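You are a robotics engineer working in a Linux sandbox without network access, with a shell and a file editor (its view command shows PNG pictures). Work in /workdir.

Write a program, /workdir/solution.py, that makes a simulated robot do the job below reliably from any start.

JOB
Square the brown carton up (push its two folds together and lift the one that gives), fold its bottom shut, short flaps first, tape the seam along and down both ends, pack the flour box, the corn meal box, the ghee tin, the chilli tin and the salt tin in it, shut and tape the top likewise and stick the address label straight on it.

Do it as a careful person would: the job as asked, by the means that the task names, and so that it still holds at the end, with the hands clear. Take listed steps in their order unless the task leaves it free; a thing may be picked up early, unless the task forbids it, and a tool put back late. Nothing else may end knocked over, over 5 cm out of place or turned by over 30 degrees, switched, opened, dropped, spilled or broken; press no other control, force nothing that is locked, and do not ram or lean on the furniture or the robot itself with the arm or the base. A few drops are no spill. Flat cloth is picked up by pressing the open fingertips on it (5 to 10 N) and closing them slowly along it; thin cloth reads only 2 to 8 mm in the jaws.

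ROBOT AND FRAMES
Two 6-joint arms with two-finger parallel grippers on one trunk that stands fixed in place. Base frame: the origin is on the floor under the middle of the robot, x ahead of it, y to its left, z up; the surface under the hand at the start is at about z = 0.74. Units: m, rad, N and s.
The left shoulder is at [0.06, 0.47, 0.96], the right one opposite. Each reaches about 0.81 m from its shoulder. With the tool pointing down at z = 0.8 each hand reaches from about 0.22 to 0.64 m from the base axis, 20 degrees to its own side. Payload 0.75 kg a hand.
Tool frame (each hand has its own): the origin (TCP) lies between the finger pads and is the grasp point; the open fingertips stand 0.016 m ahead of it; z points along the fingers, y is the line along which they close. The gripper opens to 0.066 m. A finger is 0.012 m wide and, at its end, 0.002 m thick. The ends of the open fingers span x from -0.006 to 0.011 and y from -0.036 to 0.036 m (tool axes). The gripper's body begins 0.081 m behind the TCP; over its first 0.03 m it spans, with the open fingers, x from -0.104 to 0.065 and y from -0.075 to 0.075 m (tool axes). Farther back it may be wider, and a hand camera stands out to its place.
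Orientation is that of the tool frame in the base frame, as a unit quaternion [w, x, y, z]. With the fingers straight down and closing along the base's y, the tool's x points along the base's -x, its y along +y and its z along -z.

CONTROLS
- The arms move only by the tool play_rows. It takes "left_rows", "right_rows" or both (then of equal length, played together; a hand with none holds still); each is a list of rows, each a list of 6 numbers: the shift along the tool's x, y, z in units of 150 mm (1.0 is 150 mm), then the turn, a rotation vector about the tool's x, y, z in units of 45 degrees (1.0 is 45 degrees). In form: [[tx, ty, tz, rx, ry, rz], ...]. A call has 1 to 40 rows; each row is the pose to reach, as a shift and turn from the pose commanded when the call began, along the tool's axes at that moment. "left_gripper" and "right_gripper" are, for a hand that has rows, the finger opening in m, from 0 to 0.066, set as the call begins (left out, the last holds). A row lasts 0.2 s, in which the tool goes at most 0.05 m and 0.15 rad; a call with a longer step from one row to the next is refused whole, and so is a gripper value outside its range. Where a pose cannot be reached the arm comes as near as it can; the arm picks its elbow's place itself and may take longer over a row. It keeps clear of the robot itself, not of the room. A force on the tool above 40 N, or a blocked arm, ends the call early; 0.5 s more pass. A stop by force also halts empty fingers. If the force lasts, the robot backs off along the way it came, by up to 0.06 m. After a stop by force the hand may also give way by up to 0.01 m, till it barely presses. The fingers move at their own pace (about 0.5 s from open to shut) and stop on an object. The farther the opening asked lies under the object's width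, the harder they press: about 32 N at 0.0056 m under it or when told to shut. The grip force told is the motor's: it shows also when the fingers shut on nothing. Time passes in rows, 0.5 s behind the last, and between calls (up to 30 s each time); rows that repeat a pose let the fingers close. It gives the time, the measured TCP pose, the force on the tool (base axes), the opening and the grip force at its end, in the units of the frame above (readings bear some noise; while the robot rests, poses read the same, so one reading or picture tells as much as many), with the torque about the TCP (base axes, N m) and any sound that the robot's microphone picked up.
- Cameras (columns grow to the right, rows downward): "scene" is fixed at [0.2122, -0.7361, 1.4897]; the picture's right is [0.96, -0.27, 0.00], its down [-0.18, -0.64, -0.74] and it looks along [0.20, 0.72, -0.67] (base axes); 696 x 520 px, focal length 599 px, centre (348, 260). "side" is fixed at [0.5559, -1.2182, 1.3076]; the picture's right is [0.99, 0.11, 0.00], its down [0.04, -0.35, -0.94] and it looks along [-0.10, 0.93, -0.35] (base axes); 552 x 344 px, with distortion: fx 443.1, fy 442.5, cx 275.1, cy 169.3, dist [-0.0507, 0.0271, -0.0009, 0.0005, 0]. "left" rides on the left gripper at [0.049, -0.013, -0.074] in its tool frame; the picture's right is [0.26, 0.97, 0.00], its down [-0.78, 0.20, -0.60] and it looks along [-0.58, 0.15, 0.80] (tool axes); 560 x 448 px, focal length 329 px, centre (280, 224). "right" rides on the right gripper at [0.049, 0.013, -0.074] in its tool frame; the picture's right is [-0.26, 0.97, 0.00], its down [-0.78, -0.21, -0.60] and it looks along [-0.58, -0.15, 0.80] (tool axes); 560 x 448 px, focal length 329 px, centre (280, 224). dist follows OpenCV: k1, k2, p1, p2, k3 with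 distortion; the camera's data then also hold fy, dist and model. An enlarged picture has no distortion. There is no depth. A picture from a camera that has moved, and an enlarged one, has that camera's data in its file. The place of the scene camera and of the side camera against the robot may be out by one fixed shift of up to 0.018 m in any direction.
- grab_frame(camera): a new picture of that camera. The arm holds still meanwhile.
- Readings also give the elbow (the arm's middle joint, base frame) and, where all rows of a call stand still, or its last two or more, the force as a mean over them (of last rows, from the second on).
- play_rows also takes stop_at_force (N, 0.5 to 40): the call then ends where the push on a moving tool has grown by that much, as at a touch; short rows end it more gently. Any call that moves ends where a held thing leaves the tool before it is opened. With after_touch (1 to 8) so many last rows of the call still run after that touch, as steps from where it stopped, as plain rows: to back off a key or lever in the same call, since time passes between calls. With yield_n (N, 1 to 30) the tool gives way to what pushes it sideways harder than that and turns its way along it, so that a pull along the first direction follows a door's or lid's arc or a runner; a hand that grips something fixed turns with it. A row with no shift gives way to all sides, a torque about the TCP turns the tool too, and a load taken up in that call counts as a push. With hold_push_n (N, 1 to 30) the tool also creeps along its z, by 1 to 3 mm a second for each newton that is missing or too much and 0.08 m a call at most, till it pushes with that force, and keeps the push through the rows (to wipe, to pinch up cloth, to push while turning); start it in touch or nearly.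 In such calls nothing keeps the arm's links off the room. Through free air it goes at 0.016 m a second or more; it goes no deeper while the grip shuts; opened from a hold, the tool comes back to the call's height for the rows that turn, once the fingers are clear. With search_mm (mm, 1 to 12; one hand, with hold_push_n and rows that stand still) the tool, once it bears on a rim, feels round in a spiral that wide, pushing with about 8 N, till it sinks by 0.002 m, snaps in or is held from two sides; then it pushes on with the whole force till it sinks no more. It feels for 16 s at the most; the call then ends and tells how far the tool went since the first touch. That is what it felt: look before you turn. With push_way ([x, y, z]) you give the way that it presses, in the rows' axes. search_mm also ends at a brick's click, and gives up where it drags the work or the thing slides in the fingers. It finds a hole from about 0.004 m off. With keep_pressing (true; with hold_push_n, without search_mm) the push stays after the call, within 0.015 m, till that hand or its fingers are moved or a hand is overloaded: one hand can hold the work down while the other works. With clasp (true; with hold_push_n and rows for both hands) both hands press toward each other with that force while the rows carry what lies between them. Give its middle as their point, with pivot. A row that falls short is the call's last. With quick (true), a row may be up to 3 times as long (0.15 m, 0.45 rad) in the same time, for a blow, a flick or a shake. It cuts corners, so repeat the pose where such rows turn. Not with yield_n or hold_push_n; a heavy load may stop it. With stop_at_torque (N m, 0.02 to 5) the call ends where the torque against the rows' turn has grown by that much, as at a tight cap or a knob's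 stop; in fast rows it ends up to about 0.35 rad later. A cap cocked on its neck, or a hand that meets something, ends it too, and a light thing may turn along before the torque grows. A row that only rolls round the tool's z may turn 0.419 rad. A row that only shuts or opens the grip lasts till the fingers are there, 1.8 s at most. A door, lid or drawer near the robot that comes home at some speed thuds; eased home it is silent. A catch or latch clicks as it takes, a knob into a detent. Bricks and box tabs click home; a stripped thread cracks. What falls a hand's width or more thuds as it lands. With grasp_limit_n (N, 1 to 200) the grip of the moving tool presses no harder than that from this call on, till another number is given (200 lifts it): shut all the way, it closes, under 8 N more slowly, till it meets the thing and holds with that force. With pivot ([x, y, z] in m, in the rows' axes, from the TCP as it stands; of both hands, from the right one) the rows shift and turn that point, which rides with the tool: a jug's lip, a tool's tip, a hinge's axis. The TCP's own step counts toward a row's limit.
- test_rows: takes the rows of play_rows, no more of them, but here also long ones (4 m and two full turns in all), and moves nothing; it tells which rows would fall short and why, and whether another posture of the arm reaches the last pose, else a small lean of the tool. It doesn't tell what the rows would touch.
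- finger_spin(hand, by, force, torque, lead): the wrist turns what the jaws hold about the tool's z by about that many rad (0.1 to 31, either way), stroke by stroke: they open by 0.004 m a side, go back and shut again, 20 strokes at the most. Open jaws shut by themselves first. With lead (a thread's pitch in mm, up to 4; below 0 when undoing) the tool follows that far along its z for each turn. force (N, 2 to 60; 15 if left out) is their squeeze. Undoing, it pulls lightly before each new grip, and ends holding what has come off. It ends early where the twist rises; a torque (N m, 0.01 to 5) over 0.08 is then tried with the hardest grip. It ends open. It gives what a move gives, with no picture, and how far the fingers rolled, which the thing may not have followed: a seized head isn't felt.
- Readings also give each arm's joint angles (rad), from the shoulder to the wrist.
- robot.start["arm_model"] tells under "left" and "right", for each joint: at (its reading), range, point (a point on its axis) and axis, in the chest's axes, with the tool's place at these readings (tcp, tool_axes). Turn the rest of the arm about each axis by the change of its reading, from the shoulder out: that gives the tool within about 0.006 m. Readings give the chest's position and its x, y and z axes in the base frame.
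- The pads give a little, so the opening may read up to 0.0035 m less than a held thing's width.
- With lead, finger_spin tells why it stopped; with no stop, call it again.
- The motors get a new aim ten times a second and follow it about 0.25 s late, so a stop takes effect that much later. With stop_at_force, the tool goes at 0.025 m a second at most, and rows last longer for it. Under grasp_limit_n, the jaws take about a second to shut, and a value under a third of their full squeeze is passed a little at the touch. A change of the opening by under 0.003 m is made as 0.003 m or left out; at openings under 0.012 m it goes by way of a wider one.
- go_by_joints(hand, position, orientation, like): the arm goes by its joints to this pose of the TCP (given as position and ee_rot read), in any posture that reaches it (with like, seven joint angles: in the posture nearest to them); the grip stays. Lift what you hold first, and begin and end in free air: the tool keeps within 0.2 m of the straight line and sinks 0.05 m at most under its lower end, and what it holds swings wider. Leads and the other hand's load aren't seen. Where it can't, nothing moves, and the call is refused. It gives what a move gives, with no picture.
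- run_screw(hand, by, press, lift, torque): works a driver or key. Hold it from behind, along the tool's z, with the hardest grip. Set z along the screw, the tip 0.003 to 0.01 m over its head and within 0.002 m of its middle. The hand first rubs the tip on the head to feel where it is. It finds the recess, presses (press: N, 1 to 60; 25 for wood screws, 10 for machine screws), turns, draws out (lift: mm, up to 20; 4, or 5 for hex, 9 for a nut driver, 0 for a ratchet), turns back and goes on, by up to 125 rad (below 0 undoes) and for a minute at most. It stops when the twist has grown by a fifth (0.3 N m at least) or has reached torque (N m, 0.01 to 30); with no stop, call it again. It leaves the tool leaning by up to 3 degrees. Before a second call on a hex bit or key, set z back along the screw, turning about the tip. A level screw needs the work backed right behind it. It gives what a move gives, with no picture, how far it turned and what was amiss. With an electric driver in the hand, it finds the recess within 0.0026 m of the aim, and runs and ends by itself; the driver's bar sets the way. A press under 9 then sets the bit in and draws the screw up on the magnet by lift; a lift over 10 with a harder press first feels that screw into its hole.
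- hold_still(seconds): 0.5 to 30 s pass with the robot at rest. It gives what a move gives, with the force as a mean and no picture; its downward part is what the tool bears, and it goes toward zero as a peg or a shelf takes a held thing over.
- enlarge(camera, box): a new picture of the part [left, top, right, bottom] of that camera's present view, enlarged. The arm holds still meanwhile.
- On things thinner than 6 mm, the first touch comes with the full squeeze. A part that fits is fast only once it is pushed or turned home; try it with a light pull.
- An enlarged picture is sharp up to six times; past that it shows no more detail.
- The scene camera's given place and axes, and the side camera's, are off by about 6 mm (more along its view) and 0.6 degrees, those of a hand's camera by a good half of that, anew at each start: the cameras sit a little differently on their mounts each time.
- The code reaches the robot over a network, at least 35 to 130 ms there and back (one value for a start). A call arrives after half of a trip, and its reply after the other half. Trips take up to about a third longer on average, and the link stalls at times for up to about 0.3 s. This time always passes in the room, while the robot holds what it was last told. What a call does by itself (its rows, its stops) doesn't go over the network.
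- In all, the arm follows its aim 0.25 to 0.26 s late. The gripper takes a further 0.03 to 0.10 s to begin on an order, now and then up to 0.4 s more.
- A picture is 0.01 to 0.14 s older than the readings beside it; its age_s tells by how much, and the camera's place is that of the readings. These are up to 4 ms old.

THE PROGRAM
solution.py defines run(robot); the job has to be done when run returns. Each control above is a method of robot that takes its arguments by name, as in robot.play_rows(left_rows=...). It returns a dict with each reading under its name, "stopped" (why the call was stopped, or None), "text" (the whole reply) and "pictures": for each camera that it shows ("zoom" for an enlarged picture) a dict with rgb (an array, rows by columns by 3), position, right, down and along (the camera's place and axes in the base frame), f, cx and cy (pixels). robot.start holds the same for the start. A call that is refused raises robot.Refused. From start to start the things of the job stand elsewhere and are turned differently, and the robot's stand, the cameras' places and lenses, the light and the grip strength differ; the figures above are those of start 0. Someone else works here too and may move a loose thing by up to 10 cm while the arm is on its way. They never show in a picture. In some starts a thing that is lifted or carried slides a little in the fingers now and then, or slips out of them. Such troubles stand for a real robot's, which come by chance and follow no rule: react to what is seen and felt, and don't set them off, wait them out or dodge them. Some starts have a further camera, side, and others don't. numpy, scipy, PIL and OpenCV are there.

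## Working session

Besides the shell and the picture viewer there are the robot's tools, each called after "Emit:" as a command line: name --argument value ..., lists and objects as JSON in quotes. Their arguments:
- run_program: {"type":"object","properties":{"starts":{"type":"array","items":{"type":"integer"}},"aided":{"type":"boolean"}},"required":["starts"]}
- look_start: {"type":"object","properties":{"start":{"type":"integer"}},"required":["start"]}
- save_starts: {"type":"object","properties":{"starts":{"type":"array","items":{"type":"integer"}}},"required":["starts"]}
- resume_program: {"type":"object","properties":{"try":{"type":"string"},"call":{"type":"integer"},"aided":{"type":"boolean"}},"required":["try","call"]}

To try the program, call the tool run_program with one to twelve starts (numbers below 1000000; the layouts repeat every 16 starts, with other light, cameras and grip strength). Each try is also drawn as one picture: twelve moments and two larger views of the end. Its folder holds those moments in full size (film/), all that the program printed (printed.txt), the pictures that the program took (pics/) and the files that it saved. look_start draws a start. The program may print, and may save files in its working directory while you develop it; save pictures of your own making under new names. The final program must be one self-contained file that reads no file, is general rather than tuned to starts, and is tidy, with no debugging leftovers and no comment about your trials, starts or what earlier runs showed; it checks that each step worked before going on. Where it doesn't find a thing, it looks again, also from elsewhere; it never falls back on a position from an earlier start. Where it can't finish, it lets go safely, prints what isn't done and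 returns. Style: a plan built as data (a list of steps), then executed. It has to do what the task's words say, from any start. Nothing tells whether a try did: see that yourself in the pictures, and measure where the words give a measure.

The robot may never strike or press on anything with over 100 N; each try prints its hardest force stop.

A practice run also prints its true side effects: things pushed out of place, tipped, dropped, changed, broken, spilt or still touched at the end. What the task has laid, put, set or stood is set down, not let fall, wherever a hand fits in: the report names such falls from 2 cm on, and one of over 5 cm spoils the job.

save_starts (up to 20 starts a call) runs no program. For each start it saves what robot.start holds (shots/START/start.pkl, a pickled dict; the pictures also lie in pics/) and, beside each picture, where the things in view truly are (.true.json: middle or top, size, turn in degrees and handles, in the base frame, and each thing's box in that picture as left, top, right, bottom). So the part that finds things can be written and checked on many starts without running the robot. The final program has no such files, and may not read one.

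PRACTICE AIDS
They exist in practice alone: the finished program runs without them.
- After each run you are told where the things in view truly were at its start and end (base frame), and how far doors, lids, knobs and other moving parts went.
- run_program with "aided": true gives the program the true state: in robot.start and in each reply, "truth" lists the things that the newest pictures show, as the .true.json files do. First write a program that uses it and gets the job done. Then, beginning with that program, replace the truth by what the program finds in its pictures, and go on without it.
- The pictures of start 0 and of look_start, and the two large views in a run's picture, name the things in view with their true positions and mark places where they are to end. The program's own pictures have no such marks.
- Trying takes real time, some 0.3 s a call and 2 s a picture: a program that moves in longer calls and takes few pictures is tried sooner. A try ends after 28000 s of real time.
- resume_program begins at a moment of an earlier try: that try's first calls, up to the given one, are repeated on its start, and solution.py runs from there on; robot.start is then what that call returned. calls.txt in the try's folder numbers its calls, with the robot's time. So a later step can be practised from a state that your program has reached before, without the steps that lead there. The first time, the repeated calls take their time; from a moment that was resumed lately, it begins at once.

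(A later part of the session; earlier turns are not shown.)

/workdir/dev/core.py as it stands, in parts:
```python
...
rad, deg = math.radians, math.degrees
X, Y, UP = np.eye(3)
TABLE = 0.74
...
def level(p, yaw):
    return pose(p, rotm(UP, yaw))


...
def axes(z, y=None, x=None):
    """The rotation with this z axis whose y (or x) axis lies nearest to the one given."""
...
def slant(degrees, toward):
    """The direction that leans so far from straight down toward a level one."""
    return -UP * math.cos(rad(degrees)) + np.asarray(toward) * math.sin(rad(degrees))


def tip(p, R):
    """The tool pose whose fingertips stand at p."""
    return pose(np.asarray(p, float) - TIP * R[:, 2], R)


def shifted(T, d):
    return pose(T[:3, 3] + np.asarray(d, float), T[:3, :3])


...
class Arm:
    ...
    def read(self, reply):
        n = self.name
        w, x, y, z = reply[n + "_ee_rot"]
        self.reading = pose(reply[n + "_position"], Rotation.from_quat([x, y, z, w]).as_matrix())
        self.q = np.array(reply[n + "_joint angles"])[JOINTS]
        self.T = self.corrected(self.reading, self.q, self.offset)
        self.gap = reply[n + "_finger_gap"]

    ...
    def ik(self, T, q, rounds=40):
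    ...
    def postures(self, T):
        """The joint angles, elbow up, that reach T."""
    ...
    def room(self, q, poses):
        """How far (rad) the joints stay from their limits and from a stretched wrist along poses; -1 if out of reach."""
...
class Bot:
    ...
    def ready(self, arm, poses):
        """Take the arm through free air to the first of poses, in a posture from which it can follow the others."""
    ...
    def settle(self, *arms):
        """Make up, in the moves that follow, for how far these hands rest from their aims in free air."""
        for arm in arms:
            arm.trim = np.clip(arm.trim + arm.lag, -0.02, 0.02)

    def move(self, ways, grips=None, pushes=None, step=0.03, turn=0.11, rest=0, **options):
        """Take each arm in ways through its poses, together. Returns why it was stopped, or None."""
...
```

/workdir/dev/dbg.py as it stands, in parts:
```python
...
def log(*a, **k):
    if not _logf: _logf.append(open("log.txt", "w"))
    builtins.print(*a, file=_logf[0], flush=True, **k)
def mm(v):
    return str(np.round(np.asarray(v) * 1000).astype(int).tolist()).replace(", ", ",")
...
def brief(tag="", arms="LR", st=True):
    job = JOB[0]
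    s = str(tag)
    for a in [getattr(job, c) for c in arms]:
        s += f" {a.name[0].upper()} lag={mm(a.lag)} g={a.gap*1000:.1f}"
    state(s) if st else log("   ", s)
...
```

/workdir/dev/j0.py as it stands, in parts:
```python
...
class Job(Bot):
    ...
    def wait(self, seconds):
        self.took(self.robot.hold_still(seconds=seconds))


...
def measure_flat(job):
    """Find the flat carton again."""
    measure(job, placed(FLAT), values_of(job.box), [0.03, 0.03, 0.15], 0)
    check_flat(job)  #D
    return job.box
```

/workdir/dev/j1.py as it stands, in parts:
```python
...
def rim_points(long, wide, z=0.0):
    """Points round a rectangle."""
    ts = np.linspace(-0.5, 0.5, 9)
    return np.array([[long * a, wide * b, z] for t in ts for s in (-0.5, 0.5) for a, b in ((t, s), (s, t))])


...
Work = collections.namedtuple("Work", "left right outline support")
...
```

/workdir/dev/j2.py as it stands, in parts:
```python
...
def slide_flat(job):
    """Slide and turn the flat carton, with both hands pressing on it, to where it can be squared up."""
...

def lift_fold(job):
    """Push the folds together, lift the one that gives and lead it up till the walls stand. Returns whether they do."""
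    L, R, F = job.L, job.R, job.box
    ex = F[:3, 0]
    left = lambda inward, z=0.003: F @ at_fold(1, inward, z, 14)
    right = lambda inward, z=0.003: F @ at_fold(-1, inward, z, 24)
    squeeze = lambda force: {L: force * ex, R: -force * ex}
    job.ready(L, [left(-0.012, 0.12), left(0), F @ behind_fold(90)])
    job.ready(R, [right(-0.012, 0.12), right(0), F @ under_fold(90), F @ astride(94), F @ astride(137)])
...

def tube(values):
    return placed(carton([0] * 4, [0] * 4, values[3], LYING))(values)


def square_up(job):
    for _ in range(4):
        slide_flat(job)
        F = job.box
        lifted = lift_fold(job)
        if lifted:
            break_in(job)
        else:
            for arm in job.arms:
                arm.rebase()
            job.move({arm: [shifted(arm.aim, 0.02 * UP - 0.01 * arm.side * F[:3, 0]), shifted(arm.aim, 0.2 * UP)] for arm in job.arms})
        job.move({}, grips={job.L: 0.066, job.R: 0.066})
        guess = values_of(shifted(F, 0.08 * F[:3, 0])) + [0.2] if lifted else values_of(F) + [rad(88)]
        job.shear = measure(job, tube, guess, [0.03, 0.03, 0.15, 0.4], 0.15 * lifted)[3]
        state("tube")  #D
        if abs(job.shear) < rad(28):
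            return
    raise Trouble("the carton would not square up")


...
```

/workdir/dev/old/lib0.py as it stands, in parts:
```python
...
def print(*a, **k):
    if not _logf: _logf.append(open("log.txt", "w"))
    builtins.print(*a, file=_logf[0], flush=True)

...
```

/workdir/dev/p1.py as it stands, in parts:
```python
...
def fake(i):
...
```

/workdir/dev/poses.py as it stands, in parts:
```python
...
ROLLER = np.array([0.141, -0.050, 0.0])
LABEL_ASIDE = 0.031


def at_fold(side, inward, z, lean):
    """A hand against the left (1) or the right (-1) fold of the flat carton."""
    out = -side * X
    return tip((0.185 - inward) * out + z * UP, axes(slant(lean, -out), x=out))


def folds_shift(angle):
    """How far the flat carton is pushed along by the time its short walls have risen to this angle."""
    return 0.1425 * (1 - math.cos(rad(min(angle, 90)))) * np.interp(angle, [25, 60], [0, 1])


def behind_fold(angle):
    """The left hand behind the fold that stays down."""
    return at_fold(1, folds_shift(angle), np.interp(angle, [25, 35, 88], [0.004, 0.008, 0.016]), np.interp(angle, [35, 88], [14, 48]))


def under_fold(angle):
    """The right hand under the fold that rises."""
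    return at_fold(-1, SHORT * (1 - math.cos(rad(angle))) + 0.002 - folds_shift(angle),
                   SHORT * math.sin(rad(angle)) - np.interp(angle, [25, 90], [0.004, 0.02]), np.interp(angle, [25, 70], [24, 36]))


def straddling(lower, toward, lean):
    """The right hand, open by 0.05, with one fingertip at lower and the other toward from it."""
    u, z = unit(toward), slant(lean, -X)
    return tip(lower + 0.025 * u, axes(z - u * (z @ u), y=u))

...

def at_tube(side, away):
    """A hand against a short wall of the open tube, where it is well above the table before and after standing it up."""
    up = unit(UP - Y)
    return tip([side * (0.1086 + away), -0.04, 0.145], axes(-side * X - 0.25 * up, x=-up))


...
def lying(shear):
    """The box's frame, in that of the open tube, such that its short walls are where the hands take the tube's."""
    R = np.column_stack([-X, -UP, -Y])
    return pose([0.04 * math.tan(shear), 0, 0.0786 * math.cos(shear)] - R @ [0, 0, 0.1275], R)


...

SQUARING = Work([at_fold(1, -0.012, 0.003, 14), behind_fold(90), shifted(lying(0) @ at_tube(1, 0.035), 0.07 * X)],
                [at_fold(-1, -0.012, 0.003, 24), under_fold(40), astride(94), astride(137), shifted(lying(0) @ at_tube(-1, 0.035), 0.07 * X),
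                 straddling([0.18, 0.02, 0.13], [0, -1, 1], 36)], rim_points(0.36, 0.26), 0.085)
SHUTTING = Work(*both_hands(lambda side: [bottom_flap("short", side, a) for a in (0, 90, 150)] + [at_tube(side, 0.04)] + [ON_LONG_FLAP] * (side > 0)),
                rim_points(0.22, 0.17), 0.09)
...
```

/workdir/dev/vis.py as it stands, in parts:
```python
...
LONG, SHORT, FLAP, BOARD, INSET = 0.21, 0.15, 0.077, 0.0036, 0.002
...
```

Emit:
resume_program --try "090_start8" --call 54 --aided true

```text
start 8: the program ran to its end; ended at 397 s after 150 calls; force stops 0; side effects: none; picture: runs/092_start8/film.png
truly, at the start (base frame, m): brown carton middle [0.438, 0.176, 0.742], turned -90.0 degrees; flour box middle [0.456, 0.448, 0.761], turned -35.0 degrees; brown carton inside top [0.394, 0.176, 0.818], turned -90.0 degrees; corn meal box middle [0.575, 0.519, 0.761], turned 24.0 degrees; ghee tin middle [0.298, 0.356, 0.761], turned -72.0 degrees; chilli tin middle [0.446, 0.635, 0.758], turned -171.0 degrees; salt tin middle [0.28, 0.47, 0.758], turned 159.0 degrees; address label middle [0.438, -0.37, 0.815], turned -64.0 degrees; brown carton back bottom flap middle [0.35, 0.026, 0.751], turned to 0.0 degrees (shut 90.0, open 0.0); brown carton right bottom flap middle [0.354, -0.004, 0.744], turned to -0.0 degrees (shut 90.0, open 0.0); brown carton front bottom flap middle [0.349, 0.176, 0.742], turned to 0.0 degrees (shut 90.0, open 0.0); brown carton back wall middle [0.439, 0.026, 0.751], turned to 178.0 degrees (shut 90.0, open 0.0); brown carton left bottom flap middle [0.353, 0.206, 0.748], turned to 0.0 degrees (shut 90.0, open 0.0); brown carton right wall middle [0.439, -0.004, 0.744], turned to 2.0 degrees (shut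 90.0, open 0.0); brown carton left wall middle [0.438, 0.206, 0.748], turned to 2.0 degrees (shut 90.0, open 0.0); brown carton back top flap middle [0.527, 0.026, 0.751], turned to 0.0 degrees (shut 90.0, open 0.0)
truly, at the end (base frame, m): brown carton middle [0.442, 0.136, 0.742], turned -100.0 degrees; flour box middle [0.456, 0.448, 0.761], turned -35.0 degrees; brown carton inside top [0.398, 0.144, 0.818], turned -100.0 degrees; corn meal box middle [0.575, 0.519, 0.761], turned 24.0 degrees; ghee tin middle [0.298, 0.356, 0.761], turned -72.0 degrees; chilli tin middle [0.446, 0.635, 0.758], turned -171.0 degrees; salt tin middle [0.28, 0.47, 0.758], turned 159.0 degrees; address label middle [0.438, -0.37, 0.815], turned -64.0 degrees; brown carton right wall middle [0.409, -0.041, 0.744], turned to 2.0 degrees (shut 90.0, open 0.0); brown carton back wall middle [0.415, -0.011, 0.751], turned to 178.0 degrees (shut 90.0, open 0.0); brown carton right bottom flap middle [0.326, -0.026, 0.745], turned to 0.2 degrees (shut 90.0, open 0.0); brown carton back bottom flap middle [0.327, 0.005, 0.751], turned to 0.2 degrees (shut 90.0, open 0.0); brown carton right top flap middle [0.493, -0.056, 0.744], turned to 0.1 degrees (shut 90.0, open 0.0); brown carton back top flap middle [0.502, -0.027, 0.751], turned to 0.1 degrees (shut 90.0, open 0.0); red tape gun middle [0.508, -0.19, 0.769], turned -3.0 degrees; brown carton left bottom flap middle [0.363, 0.181, 0.748], turned to 0.1 degrees (shut 90.0, open 0.0)
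truly, parts that move: brown carton back bottom flap turns from 90 (shut) to 0 (open) degrees: 0 at the start, 0 to 0.2 on the way, 0.2 at the end; brown carton right bottom flap turns from 90 (shut) to 0 (open) degrees: -0 at the start, -0.1 to 0.2 on the way, 0.2 at the end; brown carton front bottom flap turns from 90 (shut) to 0 (open) degrees: 0 at the start, 0 to 0.3 on the way, 0.3 at the end; brown carton back wall turns from 90 (shut) to 0 (open) degrees: 178 at the start, 170.4 to 178 on the way, 178 at the end; brown carton left bottom flap turns from 90 (shut) to 0 (open) degrees: 0 at the start, 0 to 0.4 on the way, 0.1 at the end; brown carton right wall turns from 90 (shut) to 0 (open) degrees: 2 at the start, 2 to 9.6 on the way, 2 at the end; brown carton left wall turns from 90 (shut) to 0 (open) degrees: 2 at the start, 2 to 9.6 on the way, 2 at the end; brown carton back top flap turns from 90 (shut) to 0 (open) degrees: 0 at the start, 0 to 0.1 on the way, 0.1 at the end
```

```bash
cd /workdir/dev && ./lg | sed -E 's/ (Bb|Bt|Fb|Ft|Lb|Lt|Rb|Rt)=-?[01]\b//g; s/ g=[0-9.]+//g' | tail -n +10
```

```text
== 3 square the carton up (call 54, 113 s, view 0)
    slid L lag=[-4,-3,-3] R lag=[-8,1,-7] C[436,178,742] y-103 t0 L=2
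   measure [414,111] [-103.4] 0.97 376 views 0
   flat off by [-1,4] -0.4
    astride 24 3 2 8 touch L lag=[1,4,-1] R lag=[3,-2,0] C[433,179,742] y-104 t0 L=2
          lifted L lag=[0,3,-1] R lag=[0,-3,1] C[434,179,747] y-103 t3 L=2
    astride 24 3 2 13 touch L lag=[4,3,0] R lag=[1,-2,0] C[435,178,742] y-103 t0 L=2
          lifted L lag=[2,5,-2] R lag=[0,-2,4] C[437,177,747] y-104 t2 L=2
    astride 24 3 6 8 touch L lag=[3,2,0] R lag=[0,-1,-1] C[439,178,742] y-104 t0 L=2
          lifted L lag=[2,3,0] R lag=[1,-1,4] C[439,177,746] y-104 t2 L=2
    astride 24 3 6 13 touch L lag=[2,2,0] R lag=[2,-1,-1] C[441,178,742] y-103 t0 L=2
          lifted L lag=[1,2,-1] R lag=[0,-3,3] C[443,178,746] y-103 t2 L=2
    astride 24 3 9 8 touch L lag=[1,3,0] R lag=[1,-1,0] C[444,177,742] y-103 t0 L=2
          lifted L lag=[1,3,-1] R lag=[1,-2,2] C[445,177,747] y-103 t3 L=2
    astride 24 3 9 13 touch L lag=[3,2,0] R lag=[2,-2,0] C[445,177,742] y-103 t0 L=2
          lifted L lag=[2,4,-1] R lag=[1,-2,3] C[446,175,742] y-103 t0 L=8
    astride 24 1 6 13 touch L lag=[-2,1,-3] R lag=[4,-4,-1] C[450,178,742] y-104 t0 L=2
          lifted L lag=[-1,4,-2] R lag=[4,-3,4] C[450,175,746] y-104 t2 L=2
    astride 24 5 6 13 touch L lag=[4,10,-5] R lag=[0,-4,-1] C[453,179,742] y-103 t0 L=2
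          lifted L lag=[10,31,-9] R lag=[5,-15,-6] C[455,187,748] y-104 t3 L=2
    astride 24 3 4 13 touch L lag=[1,8,-5] R lag=[2,-4,1] C[452,177,742] y-103 t0 L=2
          lifted L lag=[5,25,-9] R lag=[2,-10,-2] C[453,181,748] y-103 t4 L=2
   measure [438,131] [-103.9] 0.95 277 views 2
   flat off by [-1,4] 0.1
    astride 10 3 2 8 touch L lag=[-1,2,0] R lag=[4,-4,0] C[457,200,744] y-104 t1 L=2
          lifted L lag=[-1,2,0] R lag=[0,-3,1] C[458,199,750] y-103 t2 L=2
    astride 10 3 2 13 touch L lag=[1,1,0] R lag=[4,-4,0] C[461,199,744] y-104 t1 L=2
          lifted L lag=[1,2,0] R lag=[3,-4,4] C[462,198,749] y-104 t1 L=2
    astride 10 3 6 8 touch L lag=[1,0,1] R lag=[4,-4,1] C[465,199,744] y-104 t1 L=2
          lifted L lag=[1,0,1] R lag=[4,-4,2] C[465,199,750] y-104 t2 L=2
    astride 10 3 6 13 touch L lag=[1,1,1] R lag=[5,-4,1] C[468,198,744] y-103 t1 L=2
          lifted L lag=[1,2,0] R lag=[5,-4,5] C[468,197,749] y-103 t1 L=2
    astride 10 3 9 8 touch L lag=[1,2,1] R lag=[5,-3,1] C[471,196,744] y-104 t1 L=2
          lifted L lag=[1,2,1] R lag=[3,-3,3] C[472,196,749] y-103 t2 L=2
    astride 10 3 9 13 touch L lag=[1,2,1] R lag=[4,-2,1] C[474,195,744] y-104 t1 L=2
          lifted L lag=[1,3,0] R lag=[5,-4,5] C[474,194,744] y-104 t1 L=8
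    astride 10 1 6 13 touch L lag=[0,2,-1] R lag=[5,-3,-2] C[475,195,744] y-103 t1 L=2
          lifted L lag=[1,3,-2] R lag=[4,-3,4] C[475,195,748] y-103 t1 L=2
    astride 10 5 6 13 touch L lag=[1,3,-1] R lag=[3,-2,0] C[475,194,744] y-104 t1 L=2
          lifted L lag=[1,4,-2] R lag=[4,-2,5] C[475,193,748] y-104 t2 L=2
    astride 10 3 4 13 touch L lag=[0,4,-3] R lag=[4,-2,-1] C[479,193,743] y-104 t1 L=2
          lifted L lag=[0,4,-3] R lag=[4,-3,3] C[478,193,748] y-104 t2 L=2
   measure [460,123] [-103.] 0.95 276 views 4
   flat off by [-1,5] -0.0
    side 24 3 2 8 touch L lag=[-1,1,0] R lag=[3,-6,-2] C[478,193,742] y-103 t0 L=2
          lifted L lag=[-1,1,0] R lag=[2,-6,1] C[478,193,747] y-103 t3 L=2
    side 24 3 2 13 touch L lag=[1,2,0] R lag=[2,-5,-3] C[478,192,743] y-103 t1 L=2
          lifted L lag=[1,2,0] R lag=[1,-5,2] C[479,192,747] y-103 t3 L=2
    side 24 3 6 8 touch L lag=[2,3,0] R lag=[2,-2,-1] C[479,190,743] y-103 t0 L=2
          lifted L lag=[1,3,0] R lag=[1,-3,3] C[479,190,745] y-103 t2 L=4
    side 24 3 6 13 touch L lag=[1,2,1] R lag=[-1,-3,-2] C[481,191,742] y-103 t0 L=2
          lifted L lag=[1,3,0] R lag=[-3,-4,-2] C[481,191,742] y-103 t0 L=10
    side 24 3 9 8 touch L lag=[9,24,0] R lag=[6,-16,-7] C[477,167,743] y-104 t1 L=2
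          lifted L lag=[10,29,-1] R lag=[7,-18,-8] C[476,162,742] y-104 t0 L=2
    side 24 3 9 13 touch L lag=[11,27,0] R lag=[7,-16,-6] C[474,155,744] y-105 t1 L=2
          lifted L lag=[17,45,-1] R lag=[14,-29,-11] C[468,147,742] y-105 t0 L=2
    side 24 1 6 13 touch L lag=[6,18,-2] R lag=[5,-16,-8] C[455,158,745] y-102 t2 L=2
          lifted L lag=[19,49,-2] R lag=[13,-29,-12] C[451,145,742] y-103 t0 L=2
    side 24 5 6 13 touch L lag=[10,27,-1] R lag=[4,-16,-8] C[445,152,745] y-101 t2 L=2
          lifted L lag=[18,47,-2] R lag=[14,-28,-10] C[446,151,742] y-102 t0 L=2
    side 24 3 4 13 touch L lag=[8,28,-2] R lag=[5,-17,-10] C[450,155,745] y-103 t2 L=2
          lifted L lag=[18,47,-4] R lag=[15,-30,-12] C[451,151,742] y-104 t0 L=2
   measure [427,66] [-100.2] 0.87 266 views 6
   flat off by [-2,4] -0.2
```

```bash
cd /workdir/dev && cat > /tmp/x1.py <<'EOF'
def hook(p, lean, gap=0.016):
    u = slant(90 + lean, -X)
    return tip(np.array(p) + gap / 2 * u, axes(slant(lean, -X), y=u))
def after(job):
    slide_flat(job)
    L, R, F = job.L, job.R, job.box
    ex = F[:3, 0]
    left = lambda inward, z=0.003, lean=14: F @ at_fold(1, inward, z, lean)
    for group in (((12, 14, 13), (8, 14, 13), (16, 14, 13), (20, 14, 13), (4, 14, 13)), ((12, 10, 13), (12, 18, 13), (12, 22, 13), (12, 14, 10), (24, 14, 17)), ((16, 14, 17), (20, 14, 17), (8, 14, 17), (12, 10, 17), (12, 22, 17))):
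        job.ready(L, [left(-0.012, 0.12), left(0)])
        job.ready(R, [F @ hook([0.188, 0, 0.12], 12), F @ hook([0.188, 0, 0.01], 12)])
        job.move({L: left(-0.012, 0.02), R: F @ hook([0.188, 0, 0.025], 12)}, grips={L: 0.04, R: 0.016})
        job.settle(L, R)
        for lean, ll, f in group:
            right = lambda out, up: F @ hook([0.18 + out, 0, 0.009 + up], lean)
            job.move({L: left(-0.008, 0.01, ll), R: right(0.007, 0.012)}, step=0.01)
            job.move({L: left(-0.008, 0.003, ll), R: right(0.007, 0)}, pushes={L: -1.5 * UP, R: -2 * UP}, step=0.008, rest=1)
            brief(f"{lean} {ll} {f} down")
            job.move({L: left(0, 0.003, ll), R: right(0, 0)}, pushes={L: 8 * ex - 1.5 * UP, R: -8 * ex - 1.5 * UP}, step=0.008, rest=1)
            brief(f"      touch")
            job.move({L: left(0, 0.003, ll), R: right(0, 0.02)}, pushes={L: f * ex - 1.5 * UP, R: -f * ex}, step=0.006, rest=1)
            brief("      lifted")
            job.move({L: left(0, 0.003, ll), R: right(0, 0.002)}, pushes={L: 3 * ex, R: -3 * ex}, step=0.006)
        job.move({L: left(-0.012, 0.02), R: right(0.012, 0.02)})
        job.move({L: left(-0.012, 0.12), R: right(0.012, 0.12)}, grips={R: 0.066})
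        F = measure_flat(job); ex = F[:3, 0]
EOF
./b 'RESUME="090_start8"' 'STOP=2' "$(cat /tmp/x1.py)"
```

```text
(no output)
```

Emit:
resume_program --try "090_start8" --call 54 --aided true

```text
start 8: the program ran to its end; ended at 348 s after 119 calls; force stops 0; side effects: none; picture: runs/093_start8/film.png
truly, at the start (base frame, m): brown carton middle [0.438, 0.176, 0.742], turned -90.0 degrees; flour box middle [0.456, 0.448, 0.761], turned -35.0 degrees; brown carton inside top [0.394, 0.176, 0.818], turned -90.0 degrees; corn meal box middle [0.575, 0.519, 0.761], turned 24.0 degrees; ghee tin middle [0.298, 0.356, 0.761], turned -72.0 degrees; chilli tin middle [0.446, 0.635, 0.758], turned -171.0 degrees; salt tin middle [0.28, 0.47, 0.758], turned 159.0 degrees; address label middle [0.438, -0.37, 0.815], turned -64.0 degrees; brown carton back bottom flap middle [0.35, 0.026, 0.751], turned to 0.0 degrees (shut 90.0, open 0.0); brown carton right bottom flap middle [0.354, -0.004, 0.744], turned to -0.0 degrees (shut 90.0, open 0.0); brown carton front bottom flap middle [0.349, 0.176, 0.742], turned to 0.0 degrees (shut 90.0, open 0.0); brown carton back wall middle [0.439, 0.026, 0.751], turned to 178.0 degrees (shut 90.0, open 0.0); brown carton left bottom flap middle [0.353, 0.206, 0.748], turned to 0.0 degrees (shut 90.0, open 0.0); brown carton right wall middle [0.439, -0.004, 0.744], turned to 2.0 degrees (shut 90.0, open 0.0); brown carton left wall middle [0.438, 0.206, 0.748], turned to 2.0 degrees (shut 90.0, open 0.0); brown carton back top flap middle [0.527, 0.026, 0.751], turned to 0.0 degrees (shut 90.0, open 0.0)
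truly, at the end (base frame, m): brown carton middle [0.437, 0.134, 0.742], turned -101.0 degrees; flour box middle [0.456, 0.448, 0.761], turned -35.0 degrees; brown carton inside top [0.394, 0.143, 0.818], turned -101.0 degrees; corn meal box middle [0.575, 0.519, 0.761], turned 24.0 degrees; ghee tin middle [0.298, 0.356, 0.761], turned -72.0 degrees; chilli tin middle [0.446, 0.635, 0.758], turned -171.0 degrees; salt tin middle [0.28, 0.47, 0.758], turned 159.0 degrees; address label middle [0.438, -0.37, 0.815], turned -64.0 degrees; brown carton left bottom flap middle [0.36, 0.18, 0.748], turned to 0.3 degrees (shut 90.0, open 0.0); brown carton front bottom flap middle [0.35, 0.152, 0.742], turned to 0.1 degrees (shut 90.0, open 0.0); brown carton right wall middle [0.402, -0.042, 0.744], turned to 2.0 degrees (shut 90.0, open 0.0); brown carton right bottom flap middle [0.319, -0.026, 0.744], turned to 0.1 degrees (shut 90.0, open 0.0); brown carton left wall middle [0.443, 0.164, 0.748], turned to 2.0 degrees (shut 90.0, open 0.0); brown carton back wall middle [0.408, -0.013, 0.751], turned to 178.0 degrees (shut 90.0, open 0.0); brown carton back bottom flap middle [0.321, 0.005, 0.751], turned to 0.1 degrees (shut 90.0, open 0.0); red tape gun middle [0.51, -0.186, 0.769], turned -2.0 degrees
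truly, parts that move: brown carton back bottom flap turns from 90 (shut) to 0 (open) degrees: 0 at the start, 0 to 0.1 on the way, 0.1 at the end; brown carton right bottom flap turns from 90 (shut) to 0 (open) degrees: -0 at the start, -0 to 0.1 on the way, 0.1 at the end; brown carton front bottom flap turns from 90 (shut) to 0 (open) degrees: 0 at the start, 0 to 0.1 on the way, 0.1 at the end; brown carton back wall turns from 90 (shut) to 0 (open) degrees: 178 at the start, 170.5 to 178 on the way, 178 at the end; brown carton left bottom flap turns from 90 (shut) to 0 (open) degrees: 0 at the start, 0 to 0.4 on the way, 0.3 at the end; brown carton right wall turns from 90 (shut) to 0 (open) degrees: 2 at the start, 2 to 9.5 on the way, 2 at the end; brown carton left wall turns from 90 (shut) to 0 (open) degrees: 2 at the start, 2 to 9.5 on the way, 2 at the end; brown carton back top flap turns from 90 (shut) to 0 (open) degrees: 0 at the start, -0.1 to 0 on the way, -0.1 at the end
```

```bash
cd /workdir/dev && cat > lg <<'EOF'
#!/bin/bash
# lg [run prefix] [width]: a run's log
d=$(ls -d /workdir/runs/${1:-[0-9]}* | sort | tail -1); echo $d; sed -E 's/ (Bb|Bt|Fb|Ft|Lb|Lt|Rb|Rt)=-?[01]\b//g; s/ lag=//g' $d/log.txt | cut -c1-${2:-190}
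EOF
./lg | sed -E 's/ g=[0-9.]+//g' | tail -n +10
```

```text
== 3 square the carton up (call 54, 113 s, view 0)
    slid L[-4,-4,-3] R[-6,1,-7] C[436,179,742] y-103 t0 L=2
   measure [416,110] [-104.] 0.97 377 views 0
   flat off by [-1,4] -0.0
    12 14 13 down L[1,-2,1] R[-1,2,3] C[435,178,744] y-104 t1 L=2
          touch L[3,-1,1] R[3,-4,1] C[434,182,743] y-104 t1 L=2
          lifted L[2,2,0] R[3,-4,4] C[433,180,742] y-104 t0 L=8
    8 14 13 down L[0,-2,0] R[-3,1,3] C[434,180,745] y-103 t2 L=2
          touch L[2,1,0] R[3,-3,2] C[437,180,744] y-105 t1 L=2
          lifted L[2,3,0] R[2,-2,4] C[437,177,744] y-104 t1 L=9
    16 14 13 down L[-1,-3,0] R[-1,3,6] C[439,179,745] y-104 t2 L=2
          touch L[2,1,0] R[1,-2,3] C[440,179,744] y-104 t1 L=2
          lifted L[3,3,0] R[1,-3,3] C[439,177,744] y-104 t1 L=9
    20 14 13 down L[-1,-2,0] R[0,3,5] C[441,177,745] y-104 t2 L=2
          touch L[2,0,0] R[3,-3,3] C[439,180,743] y-104 t1 L=2
          lifted L[2,2,0] R[1,-3,3] C[439,178,742] y-104 t0 L=9
    4 14 13 down L[0,-2,1] R[-2,1,2] C[441,177,745] y-104 t2 L=2
          touch L[4,0,0] R[1,-2,2] C[444,178,745] y-105 t2 L=2
          lifted L[20,39,-1] R[13,-27,-7] C[432,136,742] y-102 t0 L=2
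   measure [414,64] [-101.6] 0.94 368 views 2
   flat off by [0,4] 0.4
    12 10 13 down L[-4,0,0] R[2,3,3] C[430,133,744] y-102 t1 L=2
          touch L[0,3,0] R[3,-1,2] C[431,132,744] y-102 t1 L=2
          lifted L[0,3,0] R[1,-2,2] C[431,131,744] y-102 t1 L=10
    12 18 13 down L[-1,-3,-1] R[0,3,3] C[430,128,745] y-102 t2 L=2
          touch L[0,-1,-1] R[2,-5,-1] C[433,136,742] y-103 t0 L=2
          lifted L[0,2,-1] R[0,-4,1] C[434,133,742] y-103 t0 L=9
    12 22 13 down L[-1,-2,-1] R[1,4,4] C[434,131,745] y-103 t2 L=2
          touch L[-2,-2,-1] R[2,-6,-1] C[437,136,742] y-103 t0 L=2
          lifted L[-1,2,-2] R[1,-5,0] C[437,133,742] y-103 t0 L=9
    12 14 10 down L[0,-1,0] R[1,5,3] C[437,132,745] y-103 t2 L=2
          touch L[1,3,0] R[2,-1,1] C[433,132,743] y-102 t1 L=2
          lifted L[0,3,0] R[1,-3,1] C[433,132,742] y-101 t0 L=9
    24 14 17 down L[0,-2,0] R[0,3,2] C[432,132,742] y-101 t0 L=2
          touch L[-1,2,0] R[1,-2,0] C[434,133,742] y-102 t0 L=2
          lifted L[0,5,-1] R[0,-2,1] C[434,131,742] y-101 t0 L=9
   measure [418,62] [-101.4] 0.96 333 views 4
   flat off by [0,4] 0.6
    16 14 17 down L[-1,-1,0] R[1,2,5] C[434,132,745] y-102 t2 L=2
          touch L[-3,1,0] R[1,-4,-1] C[434,134,742] y-102 t0 L=2
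          lifted L[-1,2,-1] R[2,-5,2] C[432,133,742] y-101 t0 L=9
    20 14 17 down L[-2,-1,0] R[-1,1,2] C[434,133,742] y-101 t0 L=2
          touch L[-2,1,0] R[1,-4,-1] C[436,133,742] y-102 t0 L=2
          lifted L[-2,4,-1] R[2,-4,1] C[434,131,742] y-101 t0 L=9
    8 14 17 down L[1,-2,1] R[-1,-3,0] C[433,132,743] y-101 t1 L=2
          touch L[-3,0,0] R[3,-5,1] C[434,135,744] y-102 t1 L=2
          lifted L[-3,3,-1] R[2,-5,2] C[434,132,744] y-101 t1 L=9
    12 10 17 down L[-3,-1,1] R[0,3,3] C[433,131,744] y-101 t1 L=2
          touch L[-4,1,1] R[3,-4,1] C[434,134,743] y-101 t1 L=2
          lifted L[-4,3,0] R[3,-5,2] C[434,132,742] y-101 t0 L=8
    12 22 17 down L[0,-2,-1] R[1,2,3] C[434,132,745] y-101 t2 L=2
          touch L[-3,-4,-1] R[3,-9,-1] C[438,139,742] y-102 t0 L=2
          lifted L[-3,-1,-2] R[3,-9,1] C[438,135,742] y-102 t0 L=9
   measure [422,65] [-101.2] 0.94 318 views 6
   flat off by [-1,5] -0.2
```

```bash
cd /workdir/dev && python3 - <<'EOF'
s=open('poses.py').read()
a=s.index('def at_fold'); b=s.index('def at_tube')
s=s[:a]+'''def folds_shift(angle):
    """How far the flat carton is pushed along by the time its short walls have risen to this angle."""
    return 0.1425 * (1 - math.cos(rad(min(angle, 90)))) * np.interp(angle, [25, 60], [0, 1])


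def behind_fold(angle, out=0.0, up=0.0):
    """The left hand behind the fold that stays down, with the short walls at this angle."""
    z, lean = np.interp(angle, [25, 35, 88], [0.003, 0.008, 0.016]), np.interp(angle, [35, 88], [14, 48])
    return tip([folds_shift(angle) - 0.185 - out, 0, z + up], axes(slant(lean, X), x=-X))


def on_fold(angle, out=0.0, up=0.0, lean=18):
    """The right hand with one fingertip at the hinge of the fold that gives and the other on top of it."""
    lean = np.interp(angle, [10, 45, 100, 137], [lean, 30, 30, 15])
    across = slant(90 + lean, -X)
    hinge = np.array([0.03 + folds_shift(angle) + SHORT * math.cos(rad(angle)) + out, 0, BOARD + SHORT * math.sin(rad(angle)) + up])
    return tip(hinge + HOOK / 2 * across, axes(slant(lean, -X), y=across))


'''+s[b:]
s=s.replace('LABEL_ASIDE = 0.031\n','LABEL_ASIDE = 0.031\nHOOK = 0.016\n')
a=s.index('SQUARING = '); b=s.index('SHUTTING = ')
s=s[:a]+'''SQUARING = Work([behind_fold(2, 0.01), behind_fold(90), shifted(lying(0) @ at_tube(1, 0.035), 0.07 * X)],
                [on_fold(2, 0.007, 0, 12), on_fold(94), on_fold(137), shifted(lying(0) @ at_tube(-1, 0.035), 0.07 * X)], rim_points(0.36, 0.26), 0.085)
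'''+s[b:]
open('poses.py','w').write(s)
s=open('j2.py').read()
a=s.index('def lift_fold'); b=s.index('def tube')
s=s[:a]+'''def lift_fold(job, lean):
    """Push the folds together, lift the one that gives and lead it up till the walls stand. Returns whether they do."""
    L, R, F = job.L, job.R, job.box
    ex = F[:3, 0]
    left, right = lambda *how: F @ behind_fold(*how), lambda angle, out=0, up=0: F @ on_fold(angle, out, up, lean)
    span = lambda: np.linalg.norm(R.tips - L.tips)

    def lead(angles, force, down, step=0.01):
        job.move({L: [left(a) for a in angles], R: [right(a) for a in angles]}, step=step,
                 pushes={L: force * ex - 1.5 * (angles[0] < 20) * UP, R: -force * ex - down * UP}, rest=int(angles[0] < 20))
        brief(f"to{angles[-1]} span={mm(span())} slack={mm((R.lag - L.lag) @ ex)}")  #D
        return not job.last["stopped"] and (R.lag - L.lag) @ ex < 0.022

    job.ready(L, [left(2, 0.01, 0.12), left(2), left(90)])
    job.ready(R, [right(2, 0.007, 0.12), right(2), right(94), right(137)])
    job.move({L: left(2, 0.01, 0.015), R: right(2, 0.007, 0.015)}, grips={L: 0.04, R: HOOK})
    job.settle(L, R)
    job.move({L: left(2, 0.008), R: right(2, 0.007)}, pushes={L: -1.5 * UP, R: -2 * UP}, step=0.008, rest=1)
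    if not lead([2], 8, 1.5, 0.008):
        return False
    flat = span()
    return (lead([10], 15, 0, 0.006) and lead([25, 35], 7, 2) and span() < flat - 0.008
            and lead([45], 5, 3) and lead([58, 70, 80, 92], 4, 5))


def break_in(job):
    """Lead the lifted fold on past square and hold it there, so that the walls stay standing."""
    L, R, F = job.L, job.R, job.box
    ex = F[:3, 0]
    job.move({R: F @ on_fold(94)}, pushes={R: -4 * ex - 8 * UP}, rest=1)
    brief("press")  #D
    job.move({L: [shifted(L.aim, -0.03 * ex + 0.04 * UP), shifted(L.aim, -0.14 * ex + 0.2 * UP)]})
    job.move({R: [F @ on_fold(a) for a in np.linspace(94, 137, 6)]}, pushes={R: -6 * UP}, step=0.008)
    brief("over")  #D
    job.wait(8)
    job.move({R: [F @ on_fold(a) for a in np.linspace(137, 94, 6)]}, pushes={R: -3 * UP}, step=0.008)
    brief("back")  #D
    job.move({R: [shifted(R.aim, 0.03 * ex + 0.012 * UP), shifted(R.aim, 0.05 * ex + 0.08 * UP)]}, step=0.012)
    brief("free")  #D


'''+s[b:]
s=s.replace('''    for _ in range(4):
        slide_flat(job)
        F = job.box
        lifted = lift_fold(job)''','''    for lean in (18, 12, 24, 15, 21):
        slide_flat(job)
        F = job.box
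        lifted = lift_fold(job, lean)''')
open('j2.py','w').write(s)
EOF
grep -n "at_fold\|astride\|straddling\|under_fold" *.py; ./b 'RESUME="090_start8"' 'STOP=6'
```

```text
poses.py:87:    """The left hand astride the seam, on both long flaps."""
```

Emit:
resume_program --try "090_start8" --call 54 --aided true

```text
start 8: the program ran to its end; ended at 186 s after 29 calls; force stops 0; side effects: none; picture: runs/094_start8/film.png
truly, at the start (base frame, m): brown carton middle [0.438, 0.176, 0.742], turned -90.0 degrees; flour box middle [0.456, 0.448, 0.761], turned -35.0 degrees; brown carton inside top [0.394, 0.176, 0.818], turned -90.0 degrees; corn meal box middle [0.575, 0.519, 0.761], turned 24.0 degrees; ghee tin middle [0.298, 0.356, 0.761], turned -72.0 degrees; chilli tin middle [0.446, 0.635, 0.758], turned -171.0 degrees; salt tin middle [0.28, 0.47, 0.758], turned 159.0 degrees; address label middle [0.438, -0.37, 0.815], turned -64.0 degrees; brown carton back bottom flap middle [0.35, 0.026, 0.751], turned to 0.0 degrees (shut 90.0, open 0.0); brown carton right bottom flap middle [0.354, -0.004, 0.744], turned to -0.0 degrees (shut 90.0, open 0.0); brown carton front bottom flap middle [0.349, 0.176, 0.742], turned to 0.0 degrees (shut 90.0, open 0.0); brown carton back wall middle [0.439, 0.026, 0.751], turned to 178.0 degrees (shut 90.0, open 0.0); brown carton left bottom flap middle [0.353, 0.206, 0.748], turned to 0.0 degrees (shut 90.0, open 0.0); brown carton right wall middle [0.439, -0.004, 0.744], turned to 2.0 degrees (shut 90.0, open 0.0); brown carton left wall middle [0.438, 0.206, 0.748], turned to 2.0 degrees (shut 90.0, open 0.0); brown carton back top flap middle [0.527, 0.026, 0.751], turned to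 0.0 degrees (shut 90.0, open 0.0)
truly, at the end (base frame, m): brown carton middle [0.383, 0.138, 0.742], turned -92.0 degrees; flour box middle [0.456, 0.448, 0.761], turned -35.0 degrees; brown carton inside top [0.338, 0.14, 0.818], turned -92.0 degrees; corn meal box middle [0.575, 0.519, 0.761], turned 24.0 degrees; ghee tin middle [0.298, 0.356, 0.761], turned -72.0 degrees; chilli tin middle [0.446, 0.635, 0.758], turned -171.0 degrees; salt tin middle [0.28, 0.47, 0.758], turned 159.0 degrees; address label middle [0.438, -0.37, 0.815], turned -64.0 degrees; brown carton left wall middle [0.384, 0.168, 0.748], turned to 2.0 degrees (shut 90.0, open 0.0); brown carton left bottom flap middle [0.299, 0.171, 0.749], turned to -0.5 degrees (shut 90.0, open 0.0); brown carton left top flap middle [0.469, 0.166, 0.749], turned to -0.9 degrees (shut 90.0, open 0.0); brown carton front bottom flap middle [0.294, 0.141, 0.742], turned to 0.7 degrees (shut 90.0, open 0.0); brown carton front top flap middle [0.472, 0.136, 0.742], turned to 0.4 degrees (shut 90.0, open 0.0); brown carton right bottom flap middle [0.293, -0.039, 0.745], turned to 1.0 degrees (shut 90.0, open 0.0); brown carton back bottom flap middle [0.29, -0.009, 0.751], turned to -0.8 degrees (shut 90.0, open 0.0); brown carton right wall middle [0.378, -0.042, 0.744], turned to 2.0 degrees (shut 90.0, open 0.0)
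truly, parts that move: brown carton back bottom flap turns from 90 (shut) to 0 (open) degrees: 0 at the start, -0.8 to 0 on the way, -0.8 at the end; brown carton right bottom flap turns from 90 (shut) to 0 (open) degrees: -0 at the start, -0 to 1 on the way, 1 at the end; brown carton front bottom flap turns from 90 (shut) to 0 (open) degrees: 0 at the start, 0 to 0.7 on the way, 0.7 at the end; brown carton back wall turns from 90 (shut) to 0 (open) degrees: 178 at the start, 178 to 178 on the way, 178 at the end; brown carton left bottom flap turns from 90 (shut) to 0 (open) degrees: 0 at the start, -0.5 to 0 on the way, -0.5 at the end; brown carton right wall turns from 90 (shut) to 0 (open) degrees: 2 at the start, 2 to 2 on the way, 2 at the end; brown carton left wall turns from 90 (shut) to 0 (open) degrees: 2 at the start, 2 to 2 on the way, 2 at the end; brown carton back top flap turns from 90 (shut) to 0 (open) degrees: 0 at the start, -0.7 to 0 on the way, -0.7 at the end
EXC ['square_up', 'lift_fold', 'ready'] the left arm cannot reach its work
```

```bash
cd /workdir/dev && ./lg | sed -E 's/ g=[0-9.]+//g' | tail -n +3
```

```text
== 2 make room (call 54, 113 s, view 0)
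   site [398,100] -95 [187,12,90,50,78,22]
   site [358,0] 155 [59,16,80,54,12,40]
   site [353,0] 90 [47,95,40,155,93,45]
   site [378,40] 140 [15,38,80,25,13,19]
   site [378,30] 145 [70,13,100,51,63,39]
   site [373,0] 150 [13,100,87,38,50]
== 3 square the carton up (call 54, 113 s, view 0)
    slid L[-6,-4,-3] R[-9,1,-7] C[414,172,742] y-94 t0 L=2
   measure [404,101] [-94.8] 0.92 384 views 0
   flat off by [-1,4] 0.2
    to2 span=353 slack=4 L[1,1,0] R[3,-3,1] C[415,173,742] y-95 t0 L=2
    to10 span=353 slack=3 L[1,3,0] R[3,-1,4] C[416,172,747] y-95 t3 L=2
    to35 span=356 slack=-15 L[-2,-9,4] R[-2,6,3] C[418,178,765] y-95 t12 L=2
      heard thud 162.7
   measure [380,67] [-91.5  88.1] 0.92 423 views 2
    tube C[383,138,742] y-92 t0 L=2
Traceback (most recent call last):
  File "solution.py", line 1877, in run
    action(job, *args)
    ~~~~~~^^^^^^^^^^^^
  File "solution.py", line 1299, in square_up
    lifted = lift_fold(job, lean)
  File "solution.py", line 1263, in lift_fold
    job.ready(L, [left(2, 0.01, 0.12), left(2), left(90)])
    ~~~~~~~~~^^^^^^^^^^^^^^^^^^^^^^^^^^^^^^^^^^^^^^^^^^^^^
  File "solution.py", line 312, in ready
    raise Trouble(f"the {arm.name} arm cannot reach its work")
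<run_path>.Trouble: the left arm cannot reach its work
```

```bash
cd /workdir/dev && cat off.py p1.py dry.py dryhook.py; tail -12 ../runs/094_start8/calls.txt
```

```text
import pickle
exec(open('/workdir/dev/core.py').read())
np.set_printoptions(precision=2, suppress=True, linewidth=200)
st=pickle.load(open('/workdir/shots/8/start.pkl','rb'))
L,R=Arm('left',st),Arm('right',st)
def allik(a,T):
    out=[]
    for q3 in (-2.5,-1.2,0,1.2,2.5):
        for q4 in (-1,1):
            for q5 in (-2,0,2):
                q0=a.q.copy(); q0[2:]=1.3,q3,q4,q5
                q,e=a.ik(T,q0,80)
                if e<1e-3 and not any(np.abs(q-o).max()<0.05 for o in out): out.append(q)
    return out
exec(open('/workdir/dev/vt.py').read()); use('j0','j1','poses')
def log(*a): print(*a,end='')
EDGE=[.27,.261,.175,.22,.28,.27,.22,.165,.18,.27,.18,.335,.228,.255,.318,.273]
GUN={0:(.53,-.24,0),1:(.478,-.258,2),2:(.384,-.151,10),3:(.424,-.199,0),4:(.47,-.2,10),5:(.51,-.235,10),6:(.40,-.21,20),7:(.40,-.27,5),8:(.506,-.183,-1),9:(.51,-.24,15),10:(.47,-.25,0),11:(.6,-.18,3),12:(.515,-.269,-1),13:(.48,-.25,15),14:(.534,-.151,10),15:(.463,-.239,16)}
def fake(i):
    st=pickle.load(open(f'/workdir/shots/{i}/start.pkl','rb')); T={}
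    for f in glob.glob(f'/workdir/shots/{i}/pics/*.true.json'):
        for t in json.load(open(f))['things']: T[t['name']]=t
    class R: start=st
    j=Job(R); c=T.get('brown carton',dict(centre=[.376,.085],yaw=-91)); y=rad(c['yaw'])
    j.box=level([*(np.array(c['centre'][:2])+0.075*heading(y)[:2]),TABLE],y); j.near=EDGE[i]; j.far=max(j.near+0.36,at(j.box,FLAT)[...,0].max())
    g=GUN[i]; j.spots['tape gun']=level([*g[:2],TABLE],rad(g[2])); t=T['address label']; j.spots['label']=level([*t['centre'][:2],TABLE],rad(t['yaw']+90))
    return j
if __name__=='__main__':
  for i in range(16):
    j=fake(i); print(i, mm(j.box[:2,3]), round(deg(yaw_of(j.box))), mm(margins(j,SQUARING,[j.box])[:,0]),end='')
    F=site(j,SQUARING,range(-110,-69,10),j.box); B=site(j,TAPING,range(135,171,5),level([j.near+0.14,0.02,TABLE],rad(153))); site(j,SHUTTING,[90],B); print()
"""dry.py START... : runs /workdir/solution.py on a stand-in robot that only follows its aims"""
import sys, pickle, glob, json, os, numpy as np
from scipy.spatial.transform import Rotation
class Fake:
    class Refused(Exception): pass
    def __init__(s, k):
        s.start = pickle.load(open(f'/workdir/shots/{k}/start.pkl', 'rb')); T = {}
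        for f in glob.glob(f'/workdir/shots/{k}/pics/*.true.json'):
            for t in json.load(open(f))['things']: T[t['name']] = t
        s.start['truth'] = list(T.values()); s.r = dict(s.start); s.n = s.pics = s.rows = 0; s.dry = True; s.k = k
    def reply(s, **more):
        s.n += 1; r = dict(s.r); r.update(stopped=None, text='', heard=None, pictures={}); r['clock'] = s.r['clock'] + 0.7
        for a in s.bot.arms:
            q, miss = a.ik(a.aim, a.q_aim)
            step = len([l for l in open('log.txt') if l.startswith('==')]) + 1 if miss > 1e-3 else 0
            if miss > 1e-3 and step not in s.__dict__.setdefault('told', set()): s.told.add(step); print(step, 'DRY: unreachable', a.name, round(miss, 3), np.round(a.aim[:3, 3], 3), np.round(q, 2))
            T = a.fk(q)[0]; x, y, z, w = Rotation.from_matrix(T[:3, :3]).as_quat()
            r[a.name + '_position'] = T[:3, 3].tolist(); r[a.name + '_ee_rot'] = [w, x, y, z]; r[a.name + '_joint angles'] = list(q[:2]) + [0] + list(q[2:])
        r.update(more); s.r = r; return r
    def play_rows(s, **k):
        more = {}
        for n in ('left', 'right'):
            if n + '_rows' in k:
                R = np.array([[0] * 6] + k[n + '_rows']); assert 1 < len(R) <= 41
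                assert np.linalg.norm(np.diff(R[:, :3], axis=0), axis=1).max() * 0.15 <= 0.05
                Q = Rotation.from_rotvec(R[:, 3:] * np.pi / 4); assert (Q[:-1].inv() * Q[1:]).magnitude().max() <= 0.15
                rows = len(R) - 1
            if n + '_gripper' in k: assert 0 <= k[n + '_gripper'] <= 0.066, k[n + '_gripper']; more[n + '_finger_gap'] = max(k[n + '_gripper'], 0.002)
        s.rows += rows; s.r['clock'] += 0.2 * rows
        return s.reply(**more)
    def hold_still(s, seconds): return s.reply()
    def test_rows(s, **k): return s.reply()
    def grab_frame(s, camera): s.pics += 1; return dict(pictures={camera: s.start['pictures'][camera]}, truth=s.start['truth'], stopped=None, text='')
    def enlarge(s, camera, box): s.pics += 1; return dict(pictures={'zoom': s.start['pictures'][camera]}, truth=s.start['truth'], stopped=None, text='')
os.makedirs('/tmp/dry', exist_ok=True); os.chdir('/tmp/dry')
for k in sys.argv[1:]:
    G = {'__name__': 'solution'}; exec(compile(open('/workdir/solution.py').read() + open('/workdir/dev/dryhook.py').read(), 'solution.py', 'exec'), G)
    f = Fake(int(k)); G['run'](f); L = open('log.txt').read(); print(f'start {k}: {f.n} calls, {f.r["clock"]:.0f} s', len([l for l in L.splitlines() if 'aside' in l]), [l for l in L.splitlines() if l.startswith('==')][-1][:30])

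def dry_hook(job):
    """stand-ins for everything that needs the real world"""
    G = globals()
    EDGE=[.27,.261,.175,.22,.28,.27,.22,.165,.18,.27,.18,.335,.228,.255,.318,.273]
    GUN={0:(.53,-.24,0),1:(.478,-.258,2),2:(.384,-.151,10),3:(.424,-.199,0),4:(.47,-.2,10),5:(.51,-.235,10),6:(.40,-.21,20),7:(.40,-.27,5),8:(.506,-.183,-1),9:(.51,-.24,15),10:(.47,-.25,0),11:(.6,-.18,3),12:(.515,-.269,-1),13:(.48,-.25,15),14:(.534,-.151,10),15:(.463,-.239,16)}
    i = job.robot.r.k
    c = true('brown carton') or dict(centre=[.376,.085],yaw=-91); y = rad(c['yaw'])
    job.box = level([*(np.array(c['centre'][:2])+0.075*heading(y)[:2]),TABLE],y); job.near=max(EDGE[i],0.17); job.far=max(job.near+0.36,at(job.box,FLAT)[...,0].max()); job.left=0.62
    for n in GOODS:
        t = true(n) or dict(centre=[0.45,0.45],yaw=0); job.spots[n] = level([*t['centre'][:2],TABLE],rad(t['yaw']+90))
    g=GUN[i]; job.spots['tape gun']=level([*g[:2],TABLE],rad(g[2])); t=true('address label'); job.spots['label']=level([*t['centre'][:2],TABLE],rad(t['yaw']+90))
    job.park(); G['FIRST'] = 2
    G['find'] = lambda name, views, allowed: job.spots[name] if views else None
    G['track'] = lambda name, view, F: F
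    G['holds'] = G['holds_gun'] = lambda *a: True
    for k in ('check_flat', 'check_spot', 'check_box', 'check_gun', 'check_roller', 'check_label', 'state', 'brief'): G[k] = lambda *a, **k: 0
    G['fit'] = lambda shape, guess, *a, **k: (np.array(guess, float), 1.0, 100)
    G['cardboard'] = lambda v: v
    class V:
        n = 0; rgb = np.zeros((2, 2, 3), np.uint8); f = centre = reading = q = mount = 0
    Job.view = lambda s, arm: V()
72 157.3 s play_rows
73 159.4 s play_rows
74 161.6 s play_rows
75 162.7 s play_rows
76 171.4 s play_rows
77 172.2 s play_rows
78 172.3 s grab_frame
79 175.5 s play_rows
80 175.6 s grab_frame
81 184.4 s play_rows
82 185.2 s play_rows
83 186.0 s play_rows
```

```bash
cd /workdir/dev && cat > /tmp/t.py <<'EOF'
exec(open('/workdir/dev/p1.py').read().split("if __name__")[0])
np.set_printoptions(precision=2, suppress=True, linewidth=200)
j=fake(8); L=j.L
print(L.limits.T)
for x,y,a in ((404,101,-94.8),(380,67,-91.5),(380,120,-91.5),(340,100,-90),(450,100,-90)):
    F=level([x/1000,y/1000,TABLE],rad(a)); ps=[F@behind_fold(2,0.01,0.12),F@behind_fold(2),F@behind_fold(90)]
    print(x,y,a)
    for q in L.postures(ps[0]):
        q1=L.ik(ps[1],q)[0]
        qq=q1
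        for ang in (45,60,75,90): qq,m=L.ik(F@behind_fold(ang),qq)
        print('  ',q,L.room(q,ps),q1,qq,round(m,4))
EOF
python3 /tmp/t.py
```

```text
[[-3.05 -1.82  0.03 -3.05 -1.83 -3.05]
 [ 3.05  1.22  3.11  3.05  2.2   3.05]]
404 101 -94.8
   [ 0.32  0.25  1.89 -2.85 -0.96  1.65] 0.20334378963431954 [ 0.35  0.53  1.95 -2.74 -0.64  1.51] [ 0.43  0.69  1.89 -1.77 -0.79  0.78] 0.0
   [ 0.32  0.25  1.89  0.29  0.96 -1.49] 0.5326452397921567 [ 0.35  0.53  1.95  0.4   0.64 -1.63] [ 0.43  0.69  1.89  1.37  0.79 -2.36] 0.0
380 67 -91.5
   [ 0.45  0.19  1.99 -2.85 -0.88  1.81] 0.20153585414595243 [ 0.47  0.49  2.04 -2.71 -0.55  1.65] [ 0.55  0.66  1.95 -1.59 -0.7   0.74] 0.0001
   [ 0.45  0.19  1.99  0.29  0.88 -1.33] 0.5399362334836075 [ 0.47  0.49  2.04  0.43  0.55 -1.49] [ 0.55  0.66  1.95  1.55  0.7  -2.4 ] 0.0001
380 120 -91.5
   [ 0.31  0.14  2.06 -2.84 -0.9   1.67] 0.2144816118534374 [ 0.33  0.45  2.12 -2.68 -0.54  1.48] [ 0.43  0.62  2.06 -1.63 -0.76  0.64] 0.0001
   [ 0.31  0.14  2.06  0.3   0.89 -1.48] 0.5424856634946468 [ 0.33  0.45  2.13  0.46  0.54 -1.66] [ 0.43  0.62  2.06  1.51  0.75 -2.5 ] 0.0001
340 100 -90
   [ 0.41  0.03  2.2  -2.84 -0.83  1.79] 0.21718994369903832 [ 0.44  0.38  2.26 -2.61 -0.44  1.54] [ 0.54  0.58  2.18 -1.41 -0.7   0.52] 0.0001
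   [ 0.41  0.03  2.2   0.3   0.83 -1.36] 0.43286707632786614 [ 0.44  0.38  2.26  0.53  0.44 -1.6 ] [ 0.54  0.58  2.18  1.73  0.7  -2.62] 0.0001
450 100 -90
   [ 0.31  0.32  1.79 -2.86 -0.98  1.72] 0.1938827336760789 [ 0.33  0.58  1.84 -2.77 -0.67  1.61] [ 0.41  0.74  1.77 -1.8  -0.78  0.89] 0.0
   [ 0.31  0.32  1.79  0.28  0.98 -1.42] 0.4832598624817507 [ 0.33  0.58  1.84  0.37  0.67 -1.53] [ 0.41  0.74  1.77  1.34  0.78 -2.25] 0.0
```

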